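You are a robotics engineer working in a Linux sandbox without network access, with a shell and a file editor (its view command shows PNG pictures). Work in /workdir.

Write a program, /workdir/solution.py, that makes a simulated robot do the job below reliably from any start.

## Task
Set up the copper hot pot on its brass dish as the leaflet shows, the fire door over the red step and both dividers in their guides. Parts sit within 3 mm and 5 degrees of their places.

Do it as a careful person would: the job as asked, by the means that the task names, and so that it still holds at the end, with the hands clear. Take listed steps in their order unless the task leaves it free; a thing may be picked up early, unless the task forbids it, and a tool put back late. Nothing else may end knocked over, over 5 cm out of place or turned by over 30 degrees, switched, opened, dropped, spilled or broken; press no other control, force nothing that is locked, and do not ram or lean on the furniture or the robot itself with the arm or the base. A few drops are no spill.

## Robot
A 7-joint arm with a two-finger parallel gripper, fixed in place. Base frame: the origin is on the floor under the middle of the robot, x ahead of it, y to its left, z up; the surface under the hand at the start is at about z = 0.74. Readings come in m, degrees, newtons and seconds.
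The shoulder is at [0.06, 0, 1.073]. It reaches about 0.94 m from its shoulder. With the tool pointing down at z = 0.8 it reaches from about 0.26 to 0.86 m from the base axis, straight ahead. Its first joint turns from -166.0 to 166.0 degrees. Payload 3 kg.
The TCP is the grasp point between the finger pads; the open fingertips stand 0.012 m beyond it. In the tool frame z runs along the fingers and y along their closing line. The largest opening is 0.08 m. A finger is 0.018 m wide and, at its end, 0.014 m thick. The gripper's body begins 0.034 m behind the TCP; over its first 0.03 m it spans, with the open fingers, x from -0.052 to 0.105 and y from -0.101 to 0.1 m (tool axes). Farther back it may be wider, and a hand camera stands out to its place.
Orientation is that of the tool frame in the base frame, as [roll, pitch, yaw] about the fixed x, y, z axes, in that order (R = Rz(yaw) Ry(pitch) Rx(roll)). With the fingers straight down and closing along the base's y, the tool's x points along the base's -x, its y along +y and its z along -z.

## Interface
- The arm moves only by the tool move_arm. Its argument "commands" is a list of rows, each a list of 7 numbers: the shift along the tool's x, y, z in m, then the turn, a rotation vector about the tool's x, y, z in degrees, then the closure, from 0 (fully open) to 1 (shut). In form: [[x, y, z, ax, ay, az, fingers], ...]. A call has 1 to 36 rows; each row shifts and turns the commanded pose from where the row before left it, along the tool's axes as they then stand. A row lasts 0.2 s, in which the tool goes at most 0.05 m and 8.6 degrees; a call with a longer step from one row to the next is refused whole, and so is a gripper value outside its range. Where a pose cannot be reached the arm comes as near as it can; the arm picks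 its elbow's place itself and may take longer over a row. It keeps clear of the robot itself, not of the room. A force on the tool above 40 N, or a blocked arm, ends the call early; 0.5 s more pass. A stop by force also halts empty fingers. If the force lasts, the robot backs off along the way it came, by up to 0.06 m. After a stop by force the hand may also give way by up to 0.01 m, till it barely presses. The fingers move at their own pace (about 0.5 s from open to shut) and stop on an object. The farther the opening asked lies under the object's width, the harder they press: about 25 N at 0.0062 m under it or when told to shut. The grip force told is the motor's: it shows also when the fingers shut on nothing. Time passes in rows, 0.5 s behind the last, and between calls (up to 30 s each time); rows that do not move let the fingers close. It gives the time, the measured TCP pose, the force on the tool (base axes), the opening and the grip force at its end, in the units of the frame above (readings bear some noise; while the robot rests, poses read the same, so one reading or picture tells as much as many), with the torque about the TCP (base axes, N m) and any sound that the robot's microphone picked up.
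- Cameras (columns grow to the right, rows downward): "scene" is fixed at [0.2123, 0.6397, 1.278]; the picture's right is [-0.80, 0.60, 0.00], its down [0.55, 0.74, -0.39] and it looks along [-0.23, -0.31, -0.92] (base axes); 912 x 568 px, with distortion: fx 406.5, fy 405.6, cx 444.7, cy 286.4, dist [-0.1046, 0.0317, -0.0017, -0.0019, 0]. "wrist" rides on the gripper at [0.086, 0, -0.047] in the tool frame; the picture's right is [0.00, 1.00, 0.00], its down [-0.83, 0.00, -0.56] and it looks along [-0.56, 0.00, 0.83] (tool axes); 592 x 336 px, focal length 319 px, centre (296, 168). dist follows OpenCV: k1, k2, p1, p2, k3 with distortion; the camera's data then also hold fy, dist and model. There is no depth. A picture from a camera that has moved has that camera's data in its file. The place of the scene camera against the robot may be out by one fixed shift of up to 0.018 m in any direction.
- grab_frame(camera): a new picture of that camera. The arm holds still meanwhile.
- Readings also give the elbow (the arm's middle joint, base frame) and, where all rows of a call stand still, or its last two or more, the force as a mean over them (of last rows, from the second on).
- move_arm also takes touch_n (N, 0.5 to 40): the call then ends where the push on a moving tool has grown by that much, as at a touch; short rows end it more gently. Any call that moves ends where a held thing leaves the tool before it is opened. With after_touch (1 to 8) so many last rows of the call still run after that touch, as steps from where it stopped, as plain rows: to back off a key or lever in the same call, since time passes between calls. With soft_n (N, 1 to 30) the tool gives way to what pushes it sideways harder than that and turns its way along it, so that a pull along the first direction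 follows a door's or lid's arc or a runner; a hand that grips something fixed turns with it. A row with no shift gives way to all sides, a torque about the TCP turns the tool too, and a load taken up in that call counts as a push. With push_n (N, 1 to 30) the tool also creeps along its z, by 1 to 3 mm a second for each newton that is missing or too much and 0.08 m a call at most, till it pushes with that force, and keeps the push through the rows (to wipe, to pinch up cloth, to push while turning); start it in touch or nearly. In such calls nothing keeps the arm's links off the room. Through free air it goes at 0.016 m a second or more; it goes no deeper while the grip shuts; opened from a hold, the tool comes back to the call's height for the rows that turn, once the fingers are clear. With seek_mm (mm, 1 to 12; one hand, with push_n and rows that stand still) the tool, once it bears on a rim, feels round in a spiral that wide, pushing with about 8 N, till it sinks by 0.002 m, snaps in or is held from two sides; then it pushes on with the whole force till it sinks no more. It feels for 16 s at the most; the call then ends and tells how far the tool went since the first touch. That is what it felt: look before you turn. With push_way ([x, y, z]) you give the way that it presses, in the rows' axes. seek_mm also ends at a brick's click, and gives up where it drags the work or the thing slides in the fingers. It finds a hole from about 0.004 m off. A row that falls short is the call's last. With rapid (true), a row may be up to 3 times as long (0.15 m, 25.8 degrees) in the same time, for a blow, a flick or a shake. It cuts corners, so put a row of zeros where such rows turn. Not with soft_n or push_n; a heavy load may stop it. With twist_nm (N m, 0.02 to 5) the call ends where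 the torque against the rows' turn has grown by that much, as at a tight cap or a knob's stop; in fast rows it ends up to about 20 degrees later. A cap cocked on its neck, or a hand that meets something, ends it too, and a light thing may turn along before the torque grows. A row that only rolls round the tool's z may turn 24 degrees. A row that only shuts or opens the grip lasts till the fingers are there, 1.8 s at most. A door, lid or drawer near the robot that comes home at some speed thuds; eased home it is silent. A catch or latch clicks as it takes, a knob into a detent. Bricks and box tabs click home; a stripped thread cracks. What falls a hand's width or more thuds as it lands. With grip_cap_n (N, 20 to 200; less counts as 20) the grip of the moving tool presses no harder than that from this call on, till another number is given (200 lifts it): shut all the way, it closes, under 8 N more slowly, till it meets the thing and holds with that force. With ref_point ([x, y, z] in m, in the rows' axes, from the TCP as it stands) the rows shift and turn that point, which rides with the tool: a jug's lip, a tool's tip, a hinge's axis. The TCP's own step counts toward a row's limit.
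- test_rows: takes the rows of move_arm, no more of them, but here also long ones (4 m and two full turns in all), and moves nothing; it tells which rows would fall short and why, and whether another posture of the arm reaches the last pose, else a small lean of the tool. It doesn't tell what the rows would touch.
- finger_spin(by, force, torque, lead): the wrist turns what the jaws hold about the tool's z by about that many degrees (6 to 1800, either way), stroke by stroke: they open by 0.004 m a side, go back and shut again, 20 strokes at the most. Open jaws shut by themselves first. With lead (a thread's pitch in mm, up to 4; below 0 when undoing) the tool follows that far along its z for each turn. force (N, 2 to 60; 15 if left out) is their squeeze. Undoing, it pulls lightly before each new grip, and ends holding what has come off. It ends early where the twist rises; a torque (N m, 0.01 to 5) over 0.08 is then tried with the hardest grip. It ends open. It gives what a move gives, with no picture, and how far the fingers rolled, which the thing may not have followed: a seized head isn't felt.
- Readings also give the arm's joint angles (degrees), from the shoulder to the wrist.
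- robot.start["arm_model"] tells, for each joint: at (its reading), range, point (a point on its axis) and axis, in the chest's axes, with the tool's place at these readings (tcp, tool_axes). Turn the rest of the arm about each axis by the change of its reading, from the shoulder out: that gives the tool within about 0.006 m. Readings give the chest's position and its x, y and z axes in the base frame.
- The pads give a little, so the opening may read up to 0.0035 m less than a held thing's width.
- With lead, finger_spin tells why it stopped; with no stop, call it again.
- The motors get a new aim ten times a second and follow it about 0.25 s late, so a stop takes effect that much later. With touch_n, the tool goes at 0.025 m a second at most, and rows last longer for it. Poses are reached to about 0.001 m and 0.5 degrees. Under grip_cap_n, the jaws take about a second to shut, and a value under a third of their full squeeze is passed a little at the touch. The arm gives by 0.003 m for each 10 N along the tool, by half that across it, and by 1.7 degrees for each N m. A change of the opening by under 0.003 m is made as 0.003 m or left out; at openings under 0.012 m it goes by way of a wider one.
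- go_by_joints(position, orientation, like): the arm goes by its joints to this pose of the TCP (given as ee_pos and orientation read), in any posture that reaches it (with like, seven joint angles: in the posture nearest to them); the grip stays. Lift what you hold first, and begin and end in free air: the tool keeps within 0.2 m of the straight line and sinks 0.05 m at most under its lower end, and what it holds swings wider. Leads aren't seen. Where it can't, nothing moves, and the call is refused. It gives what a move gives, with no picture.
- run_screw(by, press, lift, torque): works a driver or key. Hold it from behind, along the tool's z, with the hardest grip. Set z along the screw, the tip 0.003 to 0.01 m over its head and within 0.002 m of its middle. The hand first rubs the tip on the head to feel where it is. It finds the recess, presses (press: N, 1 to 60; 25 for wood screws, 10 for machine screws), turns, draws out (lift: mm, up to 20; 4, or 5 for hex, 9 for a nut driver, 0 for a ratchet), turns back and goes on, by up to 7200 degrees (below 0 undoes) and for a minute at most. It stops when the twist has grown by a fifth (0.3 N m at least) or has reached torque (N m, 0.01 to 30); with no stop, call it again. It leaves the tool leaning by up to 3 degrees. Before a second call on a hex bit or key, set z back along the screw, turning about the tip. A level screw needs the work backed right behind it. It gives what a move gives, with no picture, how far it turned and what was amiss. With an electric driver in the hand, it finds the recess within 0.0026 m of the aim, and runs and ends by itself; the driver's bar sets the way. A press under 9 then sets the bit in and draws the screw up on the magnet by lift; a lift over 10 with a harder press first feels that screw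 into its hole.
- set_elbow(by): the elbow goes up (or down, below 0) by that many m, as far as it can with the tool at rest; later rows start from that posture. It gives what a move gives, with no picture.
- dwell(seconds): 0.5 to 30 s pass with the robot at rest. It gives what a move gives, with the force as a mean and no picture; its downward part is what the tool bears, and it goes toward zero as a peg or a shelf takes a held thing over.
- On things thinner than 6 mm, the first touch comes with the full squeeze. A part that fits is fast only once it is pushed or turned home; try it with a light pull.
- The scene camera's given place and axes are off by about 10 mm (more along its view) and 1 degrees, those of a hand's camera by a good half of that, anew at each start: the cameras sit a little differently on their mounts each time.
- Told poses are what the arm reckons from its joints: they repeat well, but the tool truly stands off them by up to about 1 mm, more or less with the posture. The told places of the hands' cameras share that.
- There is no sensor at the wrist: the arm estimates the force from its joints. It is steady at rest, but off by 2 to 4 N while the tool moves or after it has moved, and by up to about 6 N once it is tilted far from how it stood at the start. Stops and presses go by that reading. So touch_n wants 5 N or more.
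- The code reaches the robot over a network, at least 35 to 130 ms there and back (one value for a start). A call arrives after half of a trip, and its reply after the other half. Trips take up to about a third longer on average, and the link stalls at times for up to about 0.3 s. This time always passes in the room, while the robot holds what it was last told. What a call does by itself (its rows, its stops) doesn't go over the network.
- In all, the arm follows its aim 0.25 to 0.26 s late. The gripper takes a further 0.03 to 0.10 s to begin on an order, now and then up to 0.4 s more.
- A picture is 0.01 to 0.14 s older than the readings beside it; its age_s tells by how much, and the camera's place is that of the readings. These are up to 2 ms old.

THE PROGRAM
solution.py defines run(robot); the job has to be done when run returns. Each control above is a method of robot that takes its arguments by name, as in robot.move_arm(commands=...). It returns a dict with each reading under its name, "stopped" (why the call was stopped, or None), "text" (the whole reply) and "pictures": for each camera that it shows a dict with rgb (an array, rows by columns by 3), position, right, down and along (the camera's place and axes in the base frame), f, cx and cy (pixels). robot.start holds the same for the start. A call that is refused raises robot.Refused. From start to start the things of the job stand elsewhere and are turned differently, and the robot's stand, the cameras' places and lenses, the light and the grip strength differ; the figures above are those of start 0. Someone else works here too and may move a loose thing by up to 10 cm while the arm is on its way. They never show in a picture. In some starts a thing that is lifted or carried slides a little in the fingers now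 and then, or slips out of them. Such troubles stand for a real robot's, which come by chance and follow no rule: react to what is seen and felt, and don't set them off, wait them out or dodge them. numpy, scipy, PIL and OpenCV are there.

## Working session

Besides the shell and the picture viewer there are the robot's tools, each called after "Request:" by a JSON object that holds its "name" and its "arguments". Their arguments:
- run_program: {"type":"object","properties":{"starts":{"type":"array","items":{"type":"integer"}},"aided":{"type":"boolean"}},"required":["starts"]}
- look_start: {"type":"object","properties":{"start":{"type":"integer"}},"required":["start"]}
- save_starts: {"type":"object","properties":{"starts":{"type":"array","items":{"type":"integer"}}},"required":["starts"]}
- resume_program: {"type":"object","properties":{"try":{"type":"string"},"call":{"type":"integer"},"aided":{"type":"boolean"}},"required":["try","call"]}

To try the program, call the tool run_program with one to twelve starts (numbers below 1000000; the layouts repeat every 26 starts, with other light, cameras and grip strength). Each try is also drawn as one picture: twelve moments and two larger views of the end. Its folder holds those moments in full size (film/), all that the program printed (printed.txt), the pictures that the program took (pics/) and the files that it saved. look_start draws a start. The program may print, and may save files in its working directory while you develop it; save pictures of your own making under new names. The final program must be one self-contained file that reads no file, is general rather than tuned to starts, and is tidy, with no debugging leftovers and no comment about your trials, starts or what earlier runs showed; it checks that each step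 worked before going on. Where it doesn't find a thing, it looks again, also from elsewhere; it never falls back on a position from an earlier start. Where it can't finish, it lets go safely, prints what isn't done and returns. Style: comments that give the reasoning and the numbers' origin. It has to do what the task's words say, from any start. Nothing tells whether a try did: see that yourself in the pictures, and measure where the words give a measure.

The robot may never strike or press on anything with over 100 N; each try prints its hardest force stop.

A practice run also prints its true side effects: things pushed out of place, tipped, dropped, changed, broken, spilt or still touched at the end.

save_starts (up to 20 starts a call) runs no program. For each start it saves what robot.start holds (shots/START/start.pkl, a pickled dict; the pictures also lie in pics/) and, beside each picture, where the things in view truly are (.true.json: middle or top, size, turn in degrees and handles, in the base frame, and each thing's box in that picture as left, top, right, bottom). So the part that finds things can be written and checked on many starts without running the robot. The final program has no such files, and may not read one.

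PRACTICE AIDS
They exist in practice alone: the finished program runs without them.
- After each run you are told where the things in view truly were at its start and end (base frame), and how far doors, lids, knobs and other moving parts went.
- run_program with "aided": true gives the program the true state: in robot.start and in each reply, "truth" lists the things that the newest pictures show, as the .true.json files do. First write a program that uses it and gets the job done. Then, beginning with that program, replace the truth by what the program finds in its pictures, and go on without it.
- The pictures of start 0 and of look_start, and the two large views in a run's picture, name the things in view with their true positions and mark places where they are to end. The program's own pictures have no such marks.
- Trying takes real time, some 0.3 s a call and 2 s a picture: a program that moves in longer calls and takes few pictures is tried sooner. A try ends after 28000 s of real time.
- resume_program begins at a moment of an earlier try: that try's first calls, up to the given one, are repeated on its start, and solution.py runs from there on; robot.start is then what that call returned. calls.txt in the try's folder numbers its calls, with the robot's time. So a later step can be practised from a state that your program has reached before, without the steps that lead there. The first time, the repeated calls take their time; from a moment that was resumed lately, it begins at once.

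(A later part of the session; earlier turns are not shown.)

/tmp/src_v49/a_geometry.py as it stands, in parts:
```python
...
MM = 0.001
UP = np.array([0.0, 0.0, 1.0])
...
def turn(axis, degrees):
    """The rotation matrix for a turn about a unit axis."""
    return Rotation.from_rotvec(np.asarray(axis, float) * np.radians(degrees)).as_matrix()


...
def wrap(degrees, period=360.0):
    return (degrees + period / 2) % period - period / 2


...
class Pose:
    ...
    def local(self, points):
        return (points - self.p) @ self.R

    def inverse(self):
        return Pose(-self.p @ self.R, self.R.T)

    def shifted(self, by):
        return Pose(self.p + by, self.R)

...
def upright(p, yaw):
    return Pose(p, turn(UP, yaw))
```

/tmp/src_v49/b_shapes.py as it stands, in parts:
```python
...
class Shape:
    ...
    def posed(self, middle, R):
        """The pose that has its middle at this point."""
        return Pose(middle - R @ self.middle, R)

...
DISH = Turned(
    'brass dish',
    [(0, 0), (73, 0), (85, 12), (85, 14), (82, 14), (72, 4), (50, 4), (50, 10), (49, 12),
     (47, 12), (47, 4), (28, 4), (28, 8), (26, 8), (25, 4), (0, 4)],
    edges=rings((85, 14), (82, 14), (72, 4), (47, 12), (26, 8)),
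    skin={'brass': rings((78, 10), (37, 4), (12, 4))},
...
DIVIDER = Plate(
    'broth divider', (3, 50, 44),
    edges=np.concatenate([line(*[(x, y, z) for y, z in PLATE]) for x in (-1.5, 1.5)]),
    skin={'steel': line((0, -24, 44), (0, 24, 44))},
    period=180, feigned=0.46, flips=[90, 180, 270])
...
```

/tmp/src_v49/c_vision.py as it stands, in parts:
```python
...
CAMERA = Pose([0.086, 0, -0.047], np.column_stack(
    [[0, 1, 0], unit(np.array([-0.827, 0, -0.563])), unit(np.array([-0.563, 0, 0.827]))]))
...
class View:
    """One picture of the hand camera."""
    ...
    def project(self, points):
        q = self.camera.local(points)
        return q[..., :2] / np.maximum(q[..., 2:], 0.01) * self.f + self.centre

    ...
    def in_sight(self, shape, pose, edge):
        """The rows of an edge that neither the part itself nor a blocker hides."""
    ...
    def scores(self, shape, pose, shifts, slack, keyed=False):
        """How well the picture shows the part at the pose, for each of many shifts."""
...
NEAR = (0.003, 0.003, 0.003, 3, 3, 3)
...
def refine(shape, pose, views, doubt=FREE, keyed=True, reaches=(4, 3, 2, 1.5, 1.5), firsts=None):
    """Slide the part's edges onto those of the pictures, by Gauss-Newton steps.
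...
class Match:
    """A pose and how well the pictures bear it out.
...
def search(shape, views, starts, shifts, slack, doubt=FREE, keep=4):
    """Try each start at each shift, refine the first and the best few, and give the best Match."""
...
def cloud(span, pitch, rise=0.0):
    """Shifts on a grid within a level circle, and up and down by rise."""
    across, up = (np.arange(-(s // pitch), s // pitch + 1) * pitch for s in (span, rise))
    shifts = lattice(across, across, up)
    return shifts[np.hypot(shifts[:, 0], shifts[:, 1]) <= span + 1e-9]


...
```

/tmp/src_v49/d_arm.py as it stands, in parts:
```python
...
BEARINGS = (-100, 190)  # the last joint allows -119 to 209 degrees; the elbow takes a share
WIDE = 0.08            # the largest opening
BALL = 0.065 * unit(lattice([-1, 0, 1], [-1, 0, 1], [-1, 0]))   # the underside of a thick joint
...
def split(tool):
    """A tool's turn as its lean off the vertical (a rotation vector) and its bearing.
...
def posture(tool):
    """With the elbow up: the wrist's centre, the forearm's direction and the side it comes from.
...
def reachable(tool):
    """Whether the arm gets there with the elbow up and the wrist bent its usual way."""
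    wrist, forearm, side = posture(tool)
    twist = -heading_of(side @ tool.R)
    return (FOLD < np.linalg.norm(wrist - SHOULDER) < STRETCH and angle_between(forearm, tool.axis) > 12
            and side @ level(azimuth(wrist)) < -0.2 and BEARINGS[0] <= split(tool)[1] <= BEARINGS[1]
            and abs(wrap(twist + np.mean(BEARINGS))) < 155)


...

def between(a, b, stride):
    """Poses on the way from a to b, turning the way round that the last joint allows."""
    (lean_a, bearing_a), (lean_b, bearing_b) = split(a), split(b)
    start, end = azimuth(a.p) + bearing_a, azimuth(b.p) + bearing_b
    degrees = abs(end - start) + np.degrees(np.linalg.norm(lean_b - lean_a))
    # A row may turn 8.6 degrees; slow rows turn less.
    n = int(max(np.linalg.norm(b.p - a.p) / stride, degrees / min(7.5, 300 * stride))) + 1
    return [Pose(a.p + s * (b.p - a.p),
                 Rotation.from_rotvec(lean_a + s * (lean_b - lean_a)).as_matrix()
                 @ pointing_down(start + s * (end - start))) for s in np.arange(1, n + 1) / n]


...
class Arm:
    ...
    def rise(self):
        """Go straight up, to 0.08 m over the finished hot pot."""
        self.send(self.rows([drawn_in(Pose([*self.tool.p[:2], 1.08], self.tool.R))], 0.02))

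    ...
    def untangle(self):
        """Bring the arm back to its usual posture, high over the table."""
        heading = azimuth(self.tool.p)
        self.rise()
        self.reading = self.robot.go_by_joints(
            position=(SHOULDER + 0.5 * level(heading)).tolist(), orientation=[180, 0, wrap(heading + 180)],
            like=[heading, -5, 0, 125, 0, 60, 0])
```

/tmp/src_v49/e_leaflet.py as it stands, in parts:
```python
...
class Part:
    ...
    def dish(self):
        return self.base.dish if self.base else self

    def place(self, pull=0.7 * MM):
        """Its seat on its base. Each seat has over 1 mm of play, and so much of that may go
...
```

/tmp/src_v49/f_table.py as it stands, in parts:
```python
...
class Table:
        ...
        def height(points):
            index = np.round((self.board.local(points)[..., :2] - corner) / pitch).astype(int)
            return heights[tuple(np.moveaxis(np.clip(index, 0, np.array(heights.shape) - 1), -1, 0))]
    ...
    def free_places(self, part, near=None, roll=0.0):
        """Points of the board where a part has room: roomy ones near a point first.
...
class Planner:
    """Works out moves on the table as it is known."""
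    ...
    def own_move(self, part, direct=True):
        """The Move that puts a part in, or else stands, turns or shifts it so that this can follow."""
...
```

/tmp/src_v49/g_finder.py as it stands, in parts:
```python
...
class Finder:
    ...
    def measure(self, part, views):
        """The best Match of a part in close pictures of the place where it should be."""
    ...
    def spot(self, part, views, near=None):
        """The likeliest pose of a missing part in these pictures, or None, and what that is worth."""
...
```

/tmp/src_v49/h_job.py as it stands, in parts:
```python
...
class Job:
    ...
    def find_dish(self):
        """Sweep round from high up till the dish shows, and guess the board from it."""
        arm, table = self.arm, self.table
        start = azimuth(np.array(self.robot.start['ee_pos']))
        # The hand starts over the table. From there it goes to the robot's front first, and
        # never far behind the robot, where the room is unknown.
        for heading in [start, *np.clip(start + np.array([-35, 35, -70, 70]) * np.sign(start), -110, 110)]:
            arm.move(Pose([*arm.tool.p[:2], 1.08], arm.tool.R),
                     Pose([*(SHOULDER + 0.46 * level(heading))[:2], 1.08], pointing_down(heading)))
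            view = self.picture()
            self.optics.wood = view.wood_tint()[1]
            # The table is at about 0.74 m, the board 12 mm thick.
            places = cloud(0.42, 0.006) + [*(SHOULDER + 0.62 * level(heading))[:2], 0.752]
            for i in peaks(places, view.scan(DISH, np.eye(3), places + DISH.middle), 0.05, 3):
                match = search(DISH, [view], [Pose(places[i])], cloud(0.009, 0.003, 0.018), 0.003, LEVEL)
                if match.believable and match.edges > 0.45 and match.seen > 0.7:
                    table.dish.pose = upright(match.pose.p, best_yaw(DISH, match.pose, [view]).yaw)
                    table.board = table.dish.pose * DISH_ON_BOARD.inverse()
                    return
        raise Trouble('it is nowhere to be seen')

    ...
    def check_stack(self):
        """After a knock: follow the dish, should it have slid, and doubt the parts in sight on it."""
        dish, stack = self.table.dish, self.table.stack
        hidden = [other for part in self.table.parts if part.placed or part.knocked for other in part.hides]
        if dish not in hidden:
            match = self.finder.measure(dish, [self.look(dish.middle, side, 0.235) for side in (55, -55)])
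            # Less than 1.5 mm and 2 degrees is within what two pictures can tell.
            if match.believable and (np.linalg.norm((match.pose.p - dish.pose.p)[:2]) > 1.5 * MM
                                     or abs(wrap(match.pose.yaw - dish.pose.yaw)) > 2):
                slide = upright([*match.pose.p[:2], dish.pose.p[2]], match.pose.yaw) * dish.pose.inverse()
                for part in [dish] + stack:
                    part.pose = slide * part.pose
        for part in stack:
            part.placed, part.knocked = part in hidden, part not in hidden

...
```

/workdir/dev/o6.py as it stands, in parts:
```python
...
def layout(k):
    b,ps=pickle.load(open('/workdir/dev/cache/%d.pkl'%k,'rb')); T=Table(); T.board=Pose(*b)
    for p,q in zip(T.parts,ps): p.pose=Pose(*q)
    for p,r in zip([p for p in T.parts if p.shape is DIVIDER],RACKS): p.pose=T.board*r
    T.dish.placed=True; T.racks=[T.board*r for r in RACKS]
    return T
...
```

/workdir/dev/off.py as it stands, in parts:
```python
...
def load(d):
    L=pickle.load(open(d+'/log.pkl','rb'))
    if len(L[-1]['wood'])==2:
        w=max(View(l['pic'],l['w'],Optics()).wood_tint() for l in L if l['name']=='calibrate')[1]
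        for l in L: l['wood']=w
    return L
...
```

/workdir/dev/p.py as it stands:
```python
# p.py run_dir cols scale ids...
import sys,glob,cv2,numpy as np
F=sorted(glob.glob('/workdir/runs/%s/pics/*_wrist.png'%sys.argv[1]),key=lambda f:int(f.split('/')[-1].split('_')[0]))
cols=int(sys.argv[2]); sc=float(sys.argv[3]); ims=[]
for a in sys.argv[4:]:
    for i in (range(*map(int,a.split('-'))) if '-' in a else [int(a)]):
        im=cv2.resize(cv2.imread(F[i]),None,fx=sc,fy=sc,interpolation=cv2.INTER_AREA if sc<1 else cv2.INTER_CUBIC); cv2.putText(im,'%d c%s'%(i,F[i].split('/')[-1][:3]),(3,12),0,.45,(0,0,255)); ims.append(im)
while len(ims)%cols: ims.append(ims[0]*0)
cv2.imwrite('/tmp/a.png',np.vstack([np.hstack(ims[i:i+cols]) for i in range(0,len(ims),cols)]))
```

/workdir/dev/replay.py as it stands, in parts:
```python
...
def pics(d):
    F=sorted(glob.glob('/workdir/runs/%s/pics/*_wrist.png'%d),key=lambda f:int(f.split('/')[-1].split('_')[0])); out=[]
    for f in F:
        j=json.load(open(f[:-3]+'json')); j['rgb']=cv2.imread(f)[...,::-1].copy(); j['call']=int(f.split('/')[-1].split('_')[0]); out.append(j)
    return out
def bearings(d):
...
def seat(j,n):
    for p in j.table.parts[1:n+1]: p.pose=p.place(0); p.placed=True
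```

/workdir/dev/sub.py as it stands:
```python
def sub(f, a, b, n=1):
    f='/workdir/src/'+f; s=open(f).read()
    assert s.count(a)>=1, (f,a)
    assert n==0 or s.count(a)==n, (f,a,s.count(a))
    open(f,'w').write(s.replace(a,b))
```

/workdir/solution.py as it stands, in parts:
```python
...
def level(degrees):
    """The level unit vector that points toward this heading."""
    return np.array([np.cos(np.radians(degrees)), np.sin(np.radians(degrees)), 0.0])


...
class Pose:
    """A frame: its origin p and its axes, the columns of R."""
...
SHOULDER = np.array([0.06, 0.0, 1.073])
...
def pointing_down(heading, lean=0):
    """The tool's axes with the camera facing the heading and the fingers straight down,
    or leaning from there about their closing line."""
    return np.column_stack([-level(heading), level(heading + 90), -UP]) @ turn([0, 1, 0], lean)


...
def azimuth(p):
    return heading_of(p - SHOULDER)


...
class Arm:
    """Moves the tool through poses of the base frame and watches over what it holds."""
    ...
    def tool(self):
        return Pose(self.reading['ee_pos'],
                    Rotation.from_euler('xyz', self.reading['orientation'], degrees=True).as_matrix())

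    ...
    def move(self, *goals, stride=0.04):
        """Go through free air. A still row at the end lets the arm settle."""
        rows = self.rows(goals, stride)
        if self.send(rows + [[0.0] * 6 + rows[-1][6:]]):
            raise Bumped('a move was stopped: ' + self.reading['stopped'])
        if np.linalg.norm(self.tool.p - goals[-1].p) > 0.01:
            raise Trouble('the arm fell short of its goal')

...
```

```bash
cd /workdir; python3 - <<'E'
import pickle,glob,numpy as np
np.set_printoptions(precision=2,suppress=True,linewidth=200)
for f in sorted(glob.glob('/workdir/shots/*/start.pkl'),key=lambda f:int(f.split('/')[-2])):
    s=pickle.load(open(f,'rb')); k=int(f.split('/')[-2])
    print(k,k%26,np.array(s['ee_pos']),np.round(s['orientation']),np.round(s['joint angles']),np.array(s['elbow']))
s=pickle.load(open('/workdir/shots/1058/start.pkl','rb')); print(s['arm_model']); print(s['pictures']['scene']['position'])
E
python3 - <<'E'
import json,glob,numpy as np
seen={}
for f in sorted(glob.glob('/workdir/runs/*/pics/000_wrist.json')):
    k=int(f.split('/')[-3].split('start')[1]); run=f.split('/')[-3][:3]
    if k%26==18: print(f.split('/')[-3],np.round(json.load(open(f))['position'],3))
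E
```

```text
0 0 [0.05 0.5  1.03] [180.   0. 180.] [ 69.  -5.  22. 130.   2.  55.  89.] [0.05 0.05 1.4 ]
1 1 [0.4  0.14 1.  ] [180.   0. 180.] [ 21. -27.   1. 158.   1.  49.  22.] [-0.   -0.02  1.39]
2 2 [0.35 0.34 1.05] [-180.    0. -180.] [ 54. -17.  -4. 139.  -1.  57.  51.] [ 0.06 -0.01  1.4 ]
3 3 [0.24 0.46 1.  ] [180.   0. 180.] [ 67.  -5.   2. 135.   0.  50.  69.] [0.08 0.05 1.4 ]
4 4 [0.47 0.1  1.02] [-180.   -0.  180.] [ 13. -17.   0. 146.   0.  51.  13.] [ 0.05 -0.    1.4 ]
5 5 [0.42 0.25 1.08] [-180.    0.  180.] [ 33. -20.   2. 139.   1.  61.  35.] [ 0.03 -0.01  1.4 ]
6 6 [-0.16  0.34  1.01] [ 180.    0. -180.] [ 67. -35.  54. 148.  33.  59.  97.] [-0.06 -0.1   1.36]
7 7 [0.35 0.42 1.08] [-180.    0.  180.] [ 55.  -7.   1. 126.   0.  62.  56.] [0.08 0.03 1.4 ]
8 8 [0.37 0.31 1.08] [-180.    0.  180.] [ 43. -19.   2. 137.   1.  62.  44.] [ 0.04 -0.02  1.4 ]
9 9 [0.11 0.38 1.05] [-180.   -0.  180.] [ 77. -29.   5. 150.   3.  59.  80.] [ 0.04 -0.08  1.39]
10 10 [0.38 0.41 1.03] [ 180.    0. -180.] [ 52.  -2.   0. 127.   0.  55.  53.] [0.1  0.06 1.39]
11 11 [0.4  0.07 1.03] [ 180.    0. -180.] [ 10. -33.   2. 156.   1.  57.  10.] [-0.04 -0.01  1.38]
12 12 [0.18 0.51 1.01] [ 180.    0. -180.] [ 76.   1.   1. 127.   0.  52.  76.] [0.08 0.08 1.39]
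13 13 [-0.14  0.47  1.09] [ 180.    0. -180.] [ 76. -10.  36. 125.   6.  63. 109.] [0.02 0.03 1.4 ]
14 14 [0.27 0.44 1.04] [-180.    0.  180.] [ 65.  -8.   0. 132.   0.  56.  65.] [0.08 0.03 1.4 ]
15 15 [0.21 0.41 1.06] [ 180.    0. -180.] [ 69. -19.   1. 141.   0.  58.  70.] [ 0.05 -0.02  1.4 ]
16 16 [0.32 0.46 1.09] [-180.    0.  180.] [ 59.  -4.   2. 120.   0.  64.  61.] [0.09 0.05 1.39]
17 17 [-0.19  0.51  1.07] [ 180.    0. -180.] [122.   4.  -6. 115.   0.  62. 116.] [0.01 0.09 1.38]
18 18 [0.3  0.44 1.02] [-180.    0.  180.] [ 60.  -4.   1. 131.   0.  53.  61.] [0.09 0.05 1.39]
19 19 [-0.04  0.48  1.07] [-180.    0.  180.] [ 46. -16.  53. 128.  14.  62.  91.] [-0.01  0.02  1.39]
20 20 [0.52 0.05 1.06] [ 180.    0. -180.] [  4. -14.   1. 136.   0.  58.   5.] [0.06 0.   1.4 ]
21 21 [0.37 0.16 1.07] [ 180.    0. -180.] [ 27. -36.   0. 152.   0.  64.  27.] [-0.05 -0.05  1.38]
22 22 [0.37 0.42 1.03] [180.   0. 180.] [ 54.  -2.   0. 127.   0.  55.  54.] [0.1  0.06 1.39]
23 23 [-0.07  0.44  1.02] [-180.    0. -180.] [ 60. -15.  46. 138.  14.  53.  96.] [-0.01  0.01  1.39]
24 24 [0.53 0.06 1.05] [180.   0. 180.] [  6. -11.   1. 134.   0.  57.   7.] [0.08 0.   1.4 ]
25 25 [0.3  0.41 1.  ] [-180.    0. -180.] [ 60.  -8.   0. 139.   0.  49.  60.] [0.08 0.03 1.4 ]
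1058 18 [-0.18  0.45  1.06] [-180.    0. -180.] [118.  -5.   0. 127.   0.  58. 118.] [0.03 0.05 1.4 ]
{'at': [117.76, -5.4, 0.28, 127.08, 0.01, 58.3, 118.02], 'range': [[-164.0, 164.0], [-99.0, 99.0], [-164.0, 164.0], [6.0, 174.0], [-164.0, 164.0], [-33.0, 179.0], [-209.0, 119.0]], 'point': [[0.06, 0.0, 0.0], [0.06, 0.0, 0.0], [0.0738, -0.0263, 0.3146], [0.0352, 0.0462, 0.3224], [-0.1387, 0.3729, 0.1909], [-0.1387, 0.3729, 0.1909], [-0.1801, 0.4506, 0.0839]], 'axis': [[0.0, 0.0, 1.0], [-0.8849, -0.4658, 0.0], [0.0438, -0.0832, 0.9956], [-0.8826, -0.4702, -0.0005], [-0.3999, 0.7512, -0.5252], [-0.8826, -0.4701, -0.0003], [0.0002, 0.0004, -1.0]], 'slides': [False, False, False, False, False, False, False], 'tcp': [-0.1801, 0.4506, -0.0161], 'tool_axes': [[-1.0, -0.0003, -0.0002], [-0.0003, 1.0, 0.0004], [0.0002, 0.0004, -1.0]]}
[0.39 0.5  1.44]
012_start44 [-0.05   0.396  1.063]
014_start70 [0.203 0.455 1.041]
015_start70 [0.203 0.455 1.041]
026_start1006 [-0.042  0.373  1.052]
037_start1032 [-0.07   0.41   1.101]
049_start1058 [-0.266  0.451  1.103]
```

```bash
cd /workdir; cat src/[0a-z]_*.py > solution.py; cat >> solution.py <<'E'

def run(robot):
    arm=Arm(robot)
    def show(t): r=arm.reading; print(t,r['ee_pos'],np.round(r['joint angles']),r['elbow'],r.get('stopped'))
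    def tr(t,*g):
        try: arm.move(*g)
        except Exception as e: t+=' '+type(e).__name__
        show(t)
    show('start')
    h=azimuth(arm.tool.p)
    for i in range(2):
        tr('same',Pose([*arm.tool.p[:2],1.08],arm.tool.R),Pose([*(SHOULDER+0.46*level(h))[:2],1.08],pointing_down(h)))
    for i in range(2):
        tr('front',Pose([*(SHOULDER+0.46*level(80))[:2],1.08],arm.tool.R))
    tr('turn',Pose([*(SHOULDER+0.46*level(80))[:2],1.08],pointing_down(80)))
    for a in (100,110,118,125,135):
        tr('to %d'%a,Pose([*(SHOULDER+0.46*level(a))[:2],1.08],pointing_down(a)))
    tr('front',Pose([*(SHOULDER+0.46*level(80))[:2],1.08],pointing_down(80)))
E
```

```text
(no output)
```

Request:
{"name": "resume_program", "arguments": {"try": "049_start1058", "call": 1, "aided": true}}

```text
start 1058: the program ran to its end; ended at 19 s after 11 calls; force stops 0; side effects: none; picture: runs/051_start1058/film.png
truly, at the start (base frame, m): fuel holder middle [0.06, 0.627, 0.763], turned -62.0 degrees; fuel block middle [0.05, 0.541, 0.76], turned 176.0 degrees; burner ring middle [0.173, 0.56, 0.765], turned -153.0 degrees; fire stand middle [-0.096, 0.617, 0.783], turned 0.0 degrees; copper pot middle [-0.02, 0.791, 0.803], turned 0.0 degrees; broth divider middle [0.442, 0.61, 0.774], turned 0.0 degrees; ring lid middle [0.474, 0.771, 0.77], turned 73.0 degrees; flue pipe middle [0.389, 0.609, 0.783], turned -138.0 degrees; damper cap middle [0.284, 0.629, 0.766], turned 97.0 degrees
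truly, at the end (base frame, m): fuel holder middle [0.06, 0.627, 0.763], turned -62.0 degrees; fuel block middle [0.05, 0.541, 0.76], turned 176.0 degrees; burner ring middle [0.173, 0.56, 0.765], turned -153.0 degrees; fire stand middle [-0.096, 0.617, 0.783], turned 0.0 degrees; copper pot middle [-0.02, 0.791, 0.803], turned 0.0 degrees; broth divider middle [0.442, 0.61, 0.774], turned 0.0 degrees; broth divider middle [0.522, 0.61, 0.774], turned 0.0 degrees; ring lid middle [0.474, 0.771, 0.77], turned 73.0 degrees; flue pipe middle [0.389, 0.609, 0.783], turned -138.0 degrees; damper cap middle [0.284, 0.629, 0.766], turned 97.0 degrees; bamboo board middle [0.212, 0.725, 0.752], turned 0.0 degrees
start [-0.1801, 0.451, 1.0613] [117.  -6.   1. 127.   0.  59. 118.] [0.0357, 0.0451, 1.3959] stopped in row 2: the arm was blocked (arm near the robot's body); the commanded pose is now the measured one
same Bumped [-0.18, 0.4508, 1.0627] [117.  -6.   1. 127.   0.  59. 118.] [0.036, 0.044, 1.396] stopped in row 2: the arm was blocked (arm near the robot's body); the commanded pose is now the measured one
same Bumped [-0.1801, 0.4509, 1.0643] [116.  -6.   2. 126.   0.  59. 118.] [0.036, 0.044, 1.396] stopped in row 2: the arm was blocked (arm near the robot's body); the commanded pose is now the measured one
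front [0.1406, 0.4523, 1.0795] [101. -16. -20. 134.  -6.  62.  85.] [0.09, -0.0089, 1.398] None
front [0.1394, 0.4533, 1.0793] [101. -16. -20. 134.  -6.  61.  85.] [0.09, -0.0089, 1.398] None
turn [0.1394, 0.4532, 1.0812] [112. -18. -30. 134. -10.  62.   8.] [0.1081, -0.0111, 1.396] None
to 100 [-0.0196, 0.4523, 1.0801] [121. -16. -20. 134.  -6.  62.   5.] [0.0919, 0.0021, 1.3978] None
to 110 [-0.0976, 0.4333, 1.0797] [125. -16. -14. 134.  -4.  61.   4.] [0.081, 0.004, 1.399] None
to 118 [-0.1554, 0.4057, 1.0805] [134. -16. -15. 134.  -5.  62.   3.] [0.083, 0.0069, 1.3991] None
to 125 Trouble [-0.1798, 0.3914, 1.0801] [160. -19. -36. 134. -13.  62.  10.] [0.116, 0.031, 1.3929] None
to 135 Trouble [-0.1796, 0.3915, 1.0802] [160. -19. -36. 134. -13.  62.  10.] [0.116, 0.031, 1.3929] None
front [0.1405, 0.4526, 1.079] [126. -21. -42. 134. -16.  63.  12.] [0.138, -0.0132, 1.3899] None
```

View /workdir/shots/1058/pics/000_scene.png

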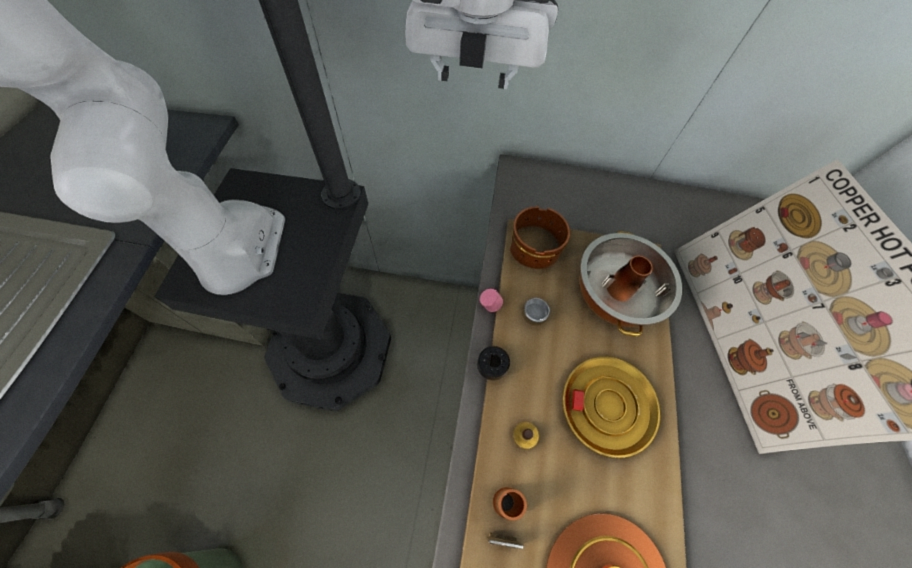

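```bash
cd /workdir; cat > /tmp/post.py <<'E'
exec(open('/workdir/dev/replay.py').read())
s=pickle.load(open('/workdir/shots/1058/start.pkl','rb')); c=s['pictures']['scene']
K=np.array([[c['f'],0,c['cx']],[0,c.get('fy',c['f']),c['cy']],[0,0,1]])
u=cv2.undistortPoints(np.array([[[341.,193]]]),K,np.array(c['dist'],float))[0,0]
d=u[0]*np.array(c['right'])+u[1]*np.array(c['down'])+np.array(c['along']); o=np.array(c['position'])
post=o+d*(0.745-o[2])/d[2]; print('post mm',post*1000,azimuth(post))
def gap(tool):
    w=posture(tool)[0]; a,b=SHOULDER[:2],w[:2]; t=np.clip((post[:2]-a)@(b-a)/((b-a)@(b-a)),0,1)
    return 1000*np.linalg.norm(a+t*(b-a)-post[:2]),azimuth(w),1000*np.linalg.norm(w[:2]-post[:2])
print('start',gap(Pose([-.18,.451,1.06],pointing_down(0))),'limit',gap(Pose([-.18,.3914,1.08],pointing_down(121))))
out=[]
for d in sorted(glob.glob('/workdir/runs/0[1-4]*_start*')):
    best=None
    for f in glob.glob(d+'/pics/*_wrist.json'):
        j=json.load(open(f))
        if j['position'][0]>0.05 or f.endswith('000_wrist.json'): continue
        t=Pose(j['position'],Rotation.from_matrix(np.column_stack([j[k] for k in('right','down','along')])).as_matrix())*CAMERA.inverse()
        g=(gap(t)[1],azimuth(t.p),np.linalg.norm((t.p-SHOULDER)[:2]),t.p[2],f[-14:-11])
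        best=max(best,g) if best else g
    if best: out.append((*best,d.split('/')[-1]))
for o in sorted(out)[::-1][:14]: print('wrist az %.0f tcp az %.0f r %.2f z %.2f %s %s'%o)
E
python3 /tmp/post.py; grep -l -E "fell short|blocked" runs/*/printed.txt | tr '\n' ' '
```

```text
post mm [-168.1  149.9  745. ] 146.6792629207363
start (np.float64(130.89537404505825), 118.0197101820859, np.float64(225.3169301602445)) limit (np.float64(116.04719767600213), 121.51593633999151, np.float64(169.90508344001285))
wrist az 118 tcp az 119 r 0.46 z 1.08 002 011_start32
wrist az 117 tcp az 117 r 0.46 z 1.08 002 040_start1049
wrist az 116 tcp az 116 r 0.46 z 1.08 002 049_start1057
wrist az 115 tcp az 115 r 0.46 z 1.08 002 011_start34
wrist az 115 tcp az 114 r 0.48 z 0.84 110 017_start133
wrist az 115 tcp az 113 r 0.49 z 0.84 127 018_start159
wrist az 113 tcp az 113 r 0.52 z 0.90 119 026_start1005
wrist az 112 tcp az 111 r 0.59 z 0.90 125 027_start208
wrist az 111 tcp az 111 r 0.50 z 0.91 028 012_start43
wrist az 111 tcp az 111 r 0.50 z 0.90 100 032_start1031
wrist az 110 tcp az 110 r 0.57 z 0.91 028 011_start26
wrist az 109 tcp az 97 r 0.55 z 0.80 583 040_start1045
wrist az 109 tcp az 109 r 0.50 z 0.90 028 011_start29
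wrist az 109 tcp az 109 r 0.54 z 0.91 104 040_start1046
runs/010_start20/printed.txt runs/014_start62/printed.txt runs/020_start203/printed.txt runs/049_start1058/printed.txt runs/051_start1058/printed.txt 
```

```bash
cd /workdir; cat > /tmp/e4.py <<'E'
exec(open('/workdir/dev/sub.py').read())
sub('d_arm.py','''WIDE = 0.08  ''','''POST = 116             # from this heading on, the forearm comes near the post on the robot's mount
WIDE = 0.08  ''')
sub('d_arm.py','''            and abs(wrap(twist + np.mean(BEARINGS))) < 155)''','''            and abs(wrap(twist + np.mean(BEARINGS))) < 155 and azimuth(wrist) < POST)''')
sub('h_job.py','''        start = azimuth(np.array(self.robot.start['ee_pos']))
        # The hand starts over the table. From there it goes to the robot's front first, and
        # never far behind the robot, where the room is unknown.
        for heading in [start, *np.clip(start + np.array([-35, 35, -70, 70]) * np.sign(start), -110, 110)]:
            arm.move(Pose([*arm.tool.p[:2], 1.08], arm.tool.R),
                     Pose([*(SHOULDER + 0.46 * level(heading))[:2], 1.08], pointing_down(heading)))
''','''        # The hand starts over the table. From there it goes to the robot's front first, and
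        # never far behind the robot, where the room is unknown.
        start = np.clip(azimuth(np.array(self.robot.start['ee_pos'])), -90, 90)
        if arm.tool.p[2] < 0.99:
            arm.rise()
        # Turning the hand swings the arm too, so it first gets away from the post unturned.
        arm.move(Pose(lookout(start).p, arm.tool.R))
        for heading in np.clip(start + np.array([0, -35, 35, -70, 70]) * np.sign(start), -105, 105):
            arm.move(lookout(heading))
''')
sub('d_arm.py','''def between(a, b, stride):''','''def lookout(heading):
    """The tool's pose for looking out along a heading, 0.08 m over the finished hot pot's height."""
    return Pose([*(SHOULDER + 0.46 * level(heading))[:2], 1.08], pointing_down(heading))


def between(a, b, stride):''')
sub('d_arm.py','''        heading = azimuth(self.tool.p)
        self.rise()''','''        heading = min(azimuth(self.tool.p), POST - 10)
        self.rise()''')
E
python3 /tmp/e4.py; python3 dev/lint.py; python3 - <<'E'
exec(open('/workdir/dev/replay.py').read())
print(len(pics('049_start1059')),len(pics('049_start1064')))
E
python3 dev/p.py 049_start1059 8 0.38 72-152
```

```text
unused []
146 113Traceback (most recent call last):
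  File "/workdir/dev/p.py", line 7, in <module>
    im=cv2.resize(cv2.imread(F[i]),None,fx=sc,fy=sc,interpolation=cv2.INTER_AREA if sc<1 else cv2.INTER_CUBIC); cv2.putText(im,'%d c%s'%(i,F[i].split('/')[-1][:3]),(3,12),0,.45,(0,0,255)); ims.append(im)
                             ~^^^
IndexError: list index out of range
```

View /tmp/a.png

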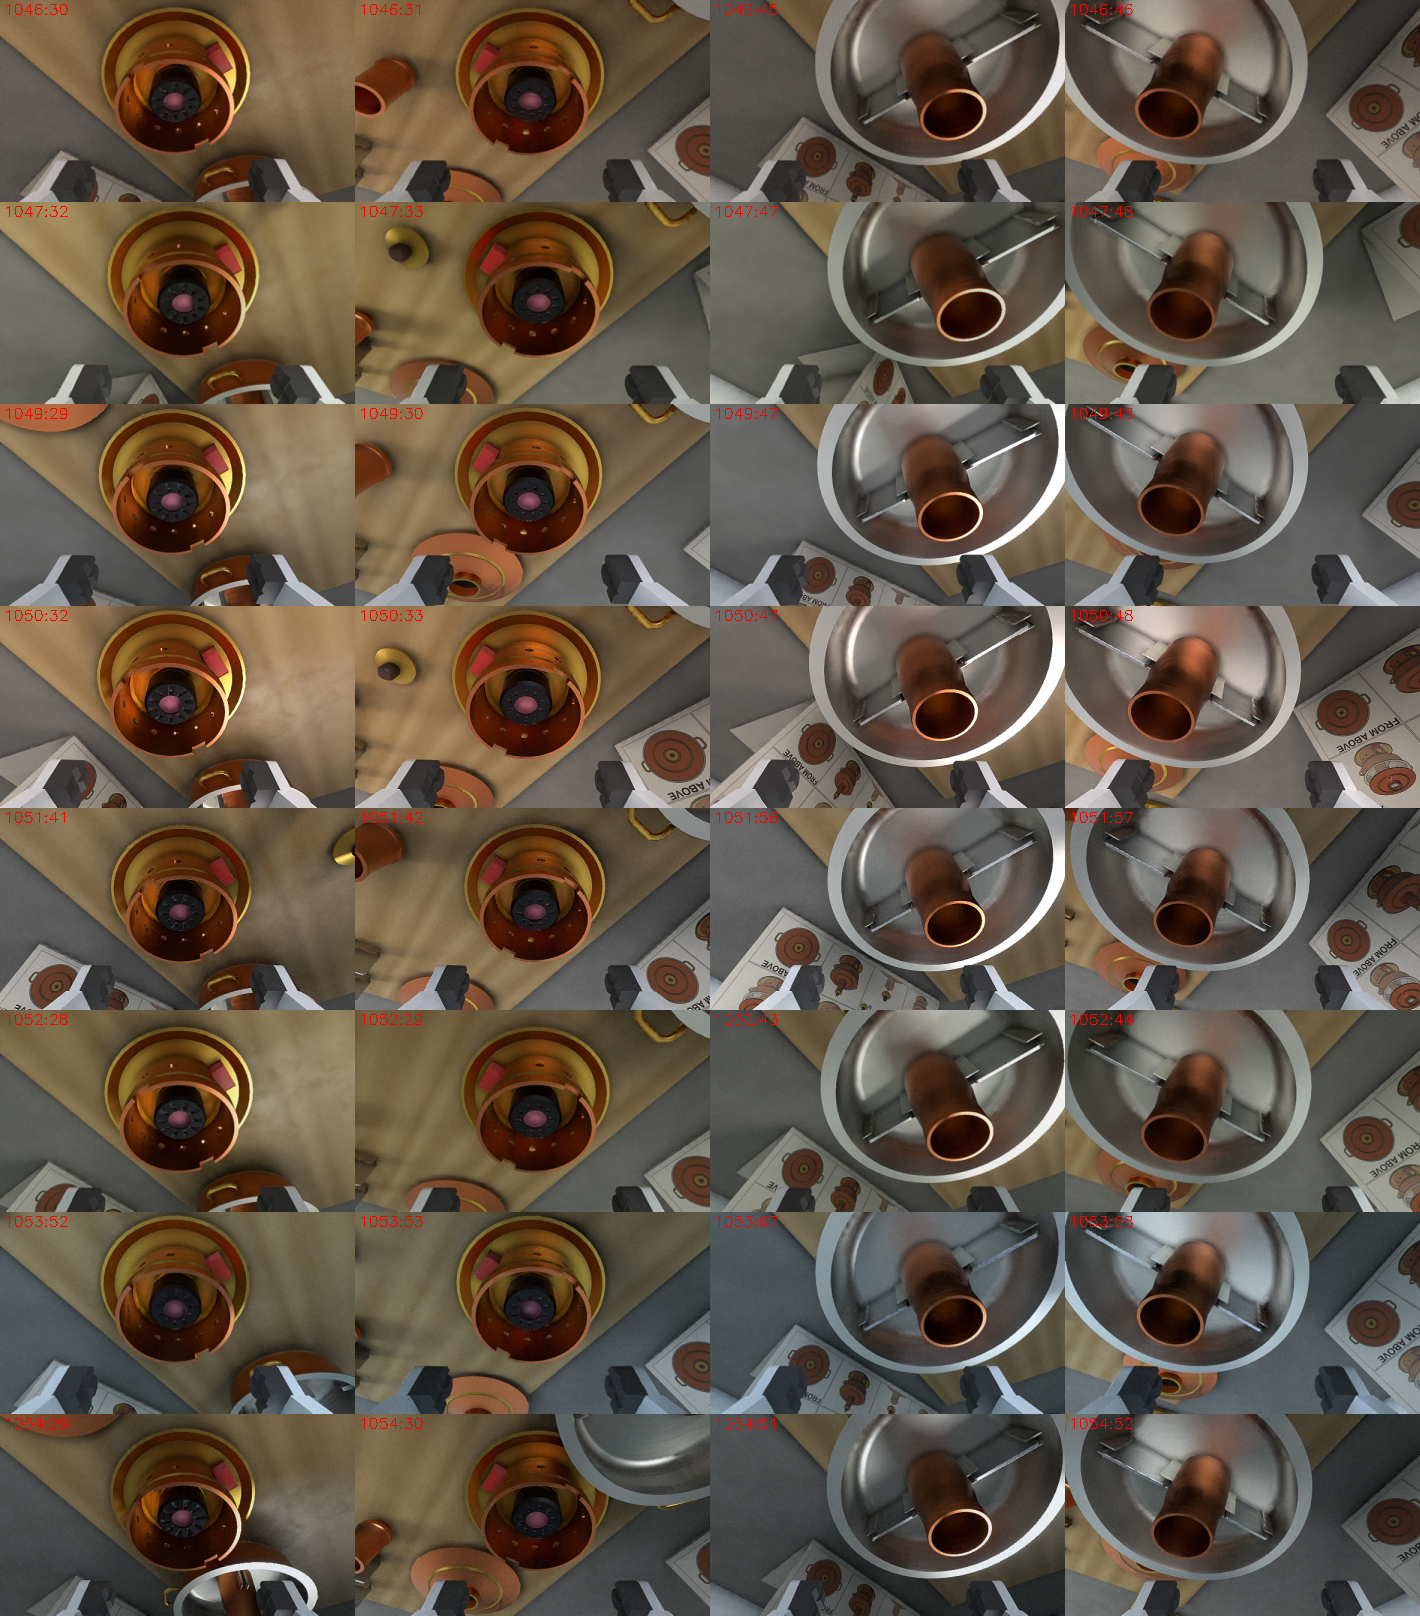

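```bash
cd /workdir; cat > /tmp/t59.py <<'E'
exec(open('/workdir/dev/replay.py').read())
j,P=bearings('049_start1059'); T=j.table; D=T.dish.pose; print('dish yaw %.1f'%D.yaw); seat(j,5); o=[]
for k in range(45,146):
    v=View(P[k],.08,j.optics)
    for p in T.parts[4:6]:
        px=v.project(p.middle)
        if not(60<px[0]<530 and 30<px[1]<300): continue
        v.blockers=[]
        pose=search(p.shape,[v],[p.pose],cloud(.003,.001,.001),.001,NEAR).pose
        pose=max((pose*upright((0,0,0),a) for a in range(-10,11)),key=lambda q:v.scores(p.shape,q,np.zeros((1,3)),MM,True)[0])
        m=Match(p.shape,refine(p.shape,pose,[v],NEAR),[v])
        if m.edges>.55: o.append('%d(c%d) %s %.1f'%(k,P[k]['call'],p.name[-5:],wrap(m.pose.yaw-D.yaw)))
print('; '.join(o))
E
python3 /tmp/t59.py; python3 dev/p.py 049_start1059 8 0.36 98-138
```

```text
dish yaw -44.7
84(c292) stand -3.2; 85(c294) stand -1.2; 87(c311) stand -5.0; 88(c313) stand -4.0; 90(c318) stand -4.4; 92(c331) r pot -5.6; 93(c334) r pot -5.1; 97(c353) r pot -6.1; 98(c355) r pot -5.5; 119(c444) r pot -6.1; 129(c497) r pot -4.5; 130(c499) r pot -4.6
```

View /tmp/a.png

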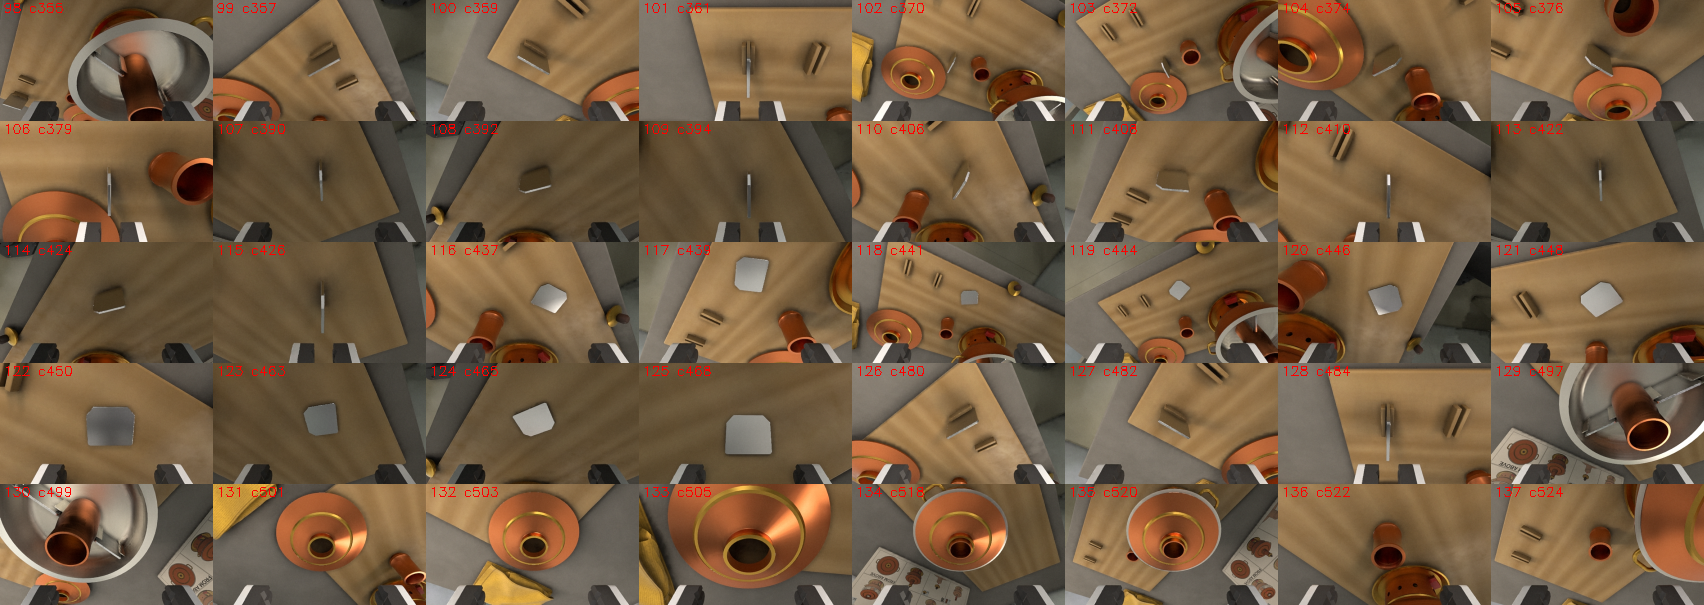

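```bash
cd /workdir; python3 dev/p.py 049_start1059 8 0.36 54-94
```

```text
(no output)
```

View /tmp/a.png

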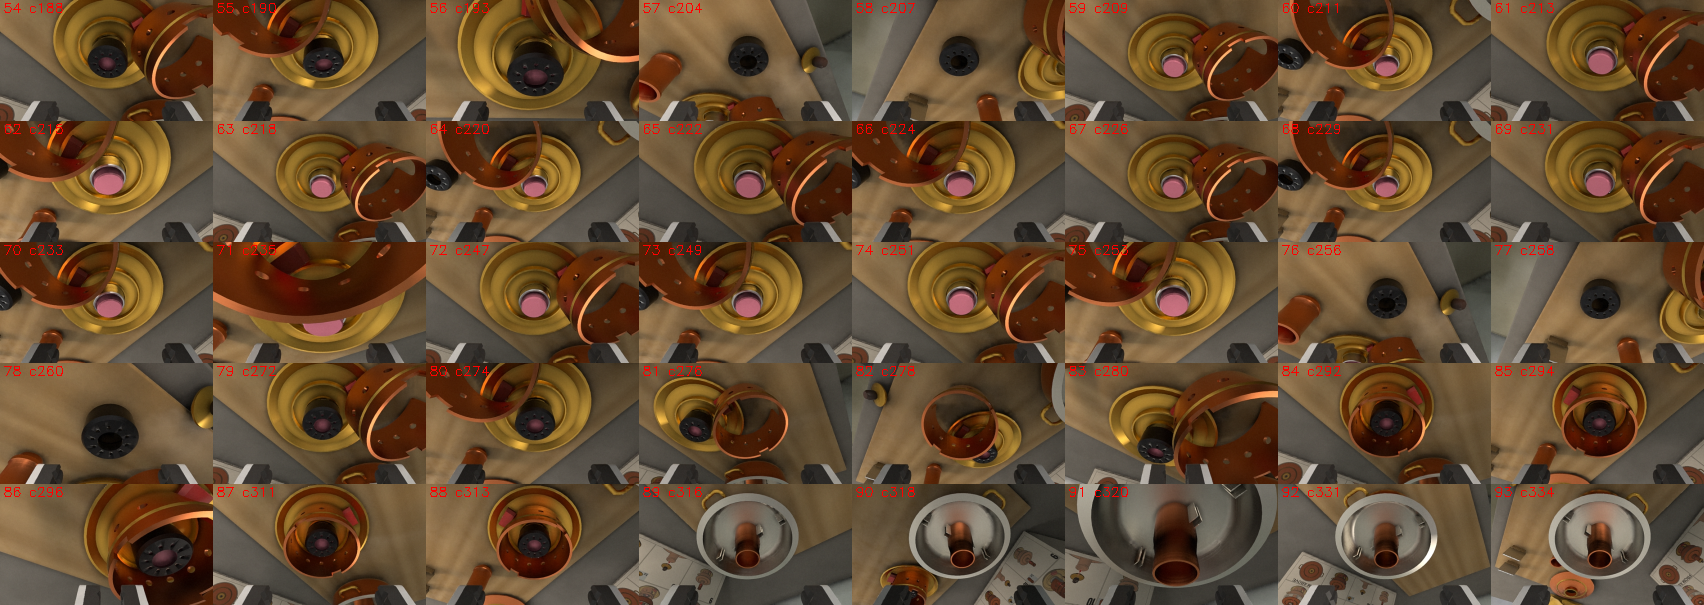

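```bash
cd /workdir; cat > /tmp/t59b.py <<'E'
exec(open('/workdir/dev/replay.py').read())
def go(j,P,ks,tag):
    T=j.table; vs=[View(P[k],.08,j.optics) for k in ks]; D=T.dish.pose; m=j.finder.measure(T.dish,vs)
    keys=[len(v.in_sight(DISH,m.pose,DISH.key_skin['red'])) for v in vs]
    print(tag,ks,'dyaw %.1f'%wrap(m.pose.yaw-D.yaw),(m.pose.p-D.p)*1000,'e%.2f'%m.edges,m.believable,keys,len(DISH.key_skin['red']),flush=True)
j,P=bearings('049_start1059'); T=j.table; seat(j,2); s=T.parts[4]; s.pose=None; s.last=T.dish.pose([0,-.06,.02])
vs=[View(P[k],.08,j.optics) for k in (81,82)]; s.pose=j.finder.spot(s,vs,s.last)[0]; print('stand',T.dish.pose.local(s.middle)*1000,s.pose.tilt)
for ks in ((59,60),(63,64),(67,68)): go(j,P,ks,'1059 hidden')
seat(j,4)
for ks in ((84,85),(87,88)): go(j,P,ks,'1059 seated')
for r,k in ((1046,30),(1047,32),(1049,29),(1050,32),(1051,41),(1052,28),(1053,52),(1054,29)):
    j,P=bearings('040_start%d'%r); seat(j,4); go(j,P,(k,k+1),r)
E
python3 /tmp/t59b.py
```

```text
stand [-37.7 -86.9  40.7] 11.198856680773213
1059 hidden (59, 60) dyaw 3.8 [-0.1 -0.1  0. ] e0.73 True [8, 23] 30
1059 hidden (63, 64) dyaw -3.9 [ 0.  -0.   0.1] e0.72 True [1, 30] 30
1059 hidden (67, 68) dyaw 3.7 [ 0.  -0.1  0.3] e0.72 True [7, 23] 30
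1059 seated (84, 85) dyaw -0.5 [-0.1  0.2  0.2] e0.77 False [21, 21] 30
1059 seated (87, 88) dyaw -0.4 [ 0.   0.1 -0.1] e0.78 False [21, 21] 30
1046 (30, 31) dyaw 0.2 [-0.2 -0.1 -0.1] e0.71 False [21, 21] 30
1047 (32, 33) dyaw -0.1 [ 4.1  1.5 -1.6] e0.70 False [21, 20] 30
1049 (29, 30) dyaw -0.2 [ 0.3 -0.1  0.1] e0.78 False [21, 21] 30
1050 (32, 33) dyaw 0.1 [ 0.2 -0.3 -0.3] e0.79 False [21, 21] 30
1051 (41, 42) dyaw 0.5 [-0.3 -0.  -0.1] e0.81 False [22, 22] 30
1052 (28, 29) dyaw 0.3 [0.  0.2 0.1] e0.74 False [21, 21] 30
1053 (52, 53) dyaw -0.1 [-0.   0.2 -0. ] e0.78 False [21, 21] 30
1054 (29, 30) dyaw 0.0 [-0.1  0.1 -0. ] e0.70 False [21, 22] 30
```

```bash
cd /workdir; cat > /tmp/e5.py <<'E'
exec(open('/workdir/dev/sub.py').read())
sub('h_job.py','''            # Less than 1.5 mm and 2 degrees is within what two pictures can tell.
''','''            # Two pictures tell its place to 1.5 mm, and its turn to 5 degrees if the step is half hidden.
''')
sub('h_job.py','abs(wrap(match.pose.yaw - dish.pose.yaw)) > 2)','abs(wrap(match.pose.yaw - dish.pose.yaw)) > 5)')
E
python3 /tmp/e5.py; cat > dev/o19.py <<'E'
exec(open('/workdir/dev/o6.py').read().split("if __name__")[0])
for k in ((3,4,5),(11,13,20))[int(sys.argv[1])]:
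    T=layout(k); P=Planner(T)
    for p in T.parts[1:6]: p.pose=p.place(); p.placed=True
    d=T.parts[6]; d.pose=None; pl=T.free_places(d,T.board([.15,-.05,.012]))[0]
    for flip in (90,180):
        o='%2d flip %d:'%(k,flip); t0=time.time()
        for yaw in range(0,360 if flip==90 else 180,45):
            pose=DIVIDER.posed(pl,turn(UP,yaw)@turn([1,0,0],flip)); d.pose=pose.shifted(UP*(T.top-pose(DIVIDER.hull)[:,2].min())); s=''
            for i in range(4):
                m=P.own_move(d)
                if not m: s+='X'; break
                d.pose=m.goal
                if m.entry>.03: s+='!'; break
                s+='R' if m.entry else 'f' if abs(m.goal.R[2,0])>.9 else 's'
            o+=' '+s
        print(o,'%.0fs'%(time.time()-t0),flush=True)
E
timeout 500 python3 dev/o19.py 0 > /tmp/o1.txt 2>&1 & timeout 500 python3 dev/o19.py 1 > /tmp/o2.txt 2>&1; wait; cat /tmp/o1.txt /tmp/o2.txt
```

```text
 3 flip 90: ssss ssss s! s! s! s! s! s! 186s
 3 flip 180: ssss ssss ssss ssss 209s
11 flip 90: ssR! ! ! s! ssss s! ssR! ssR! 88s
11 flip 180: ssss ssss ssss ssss 110s
```

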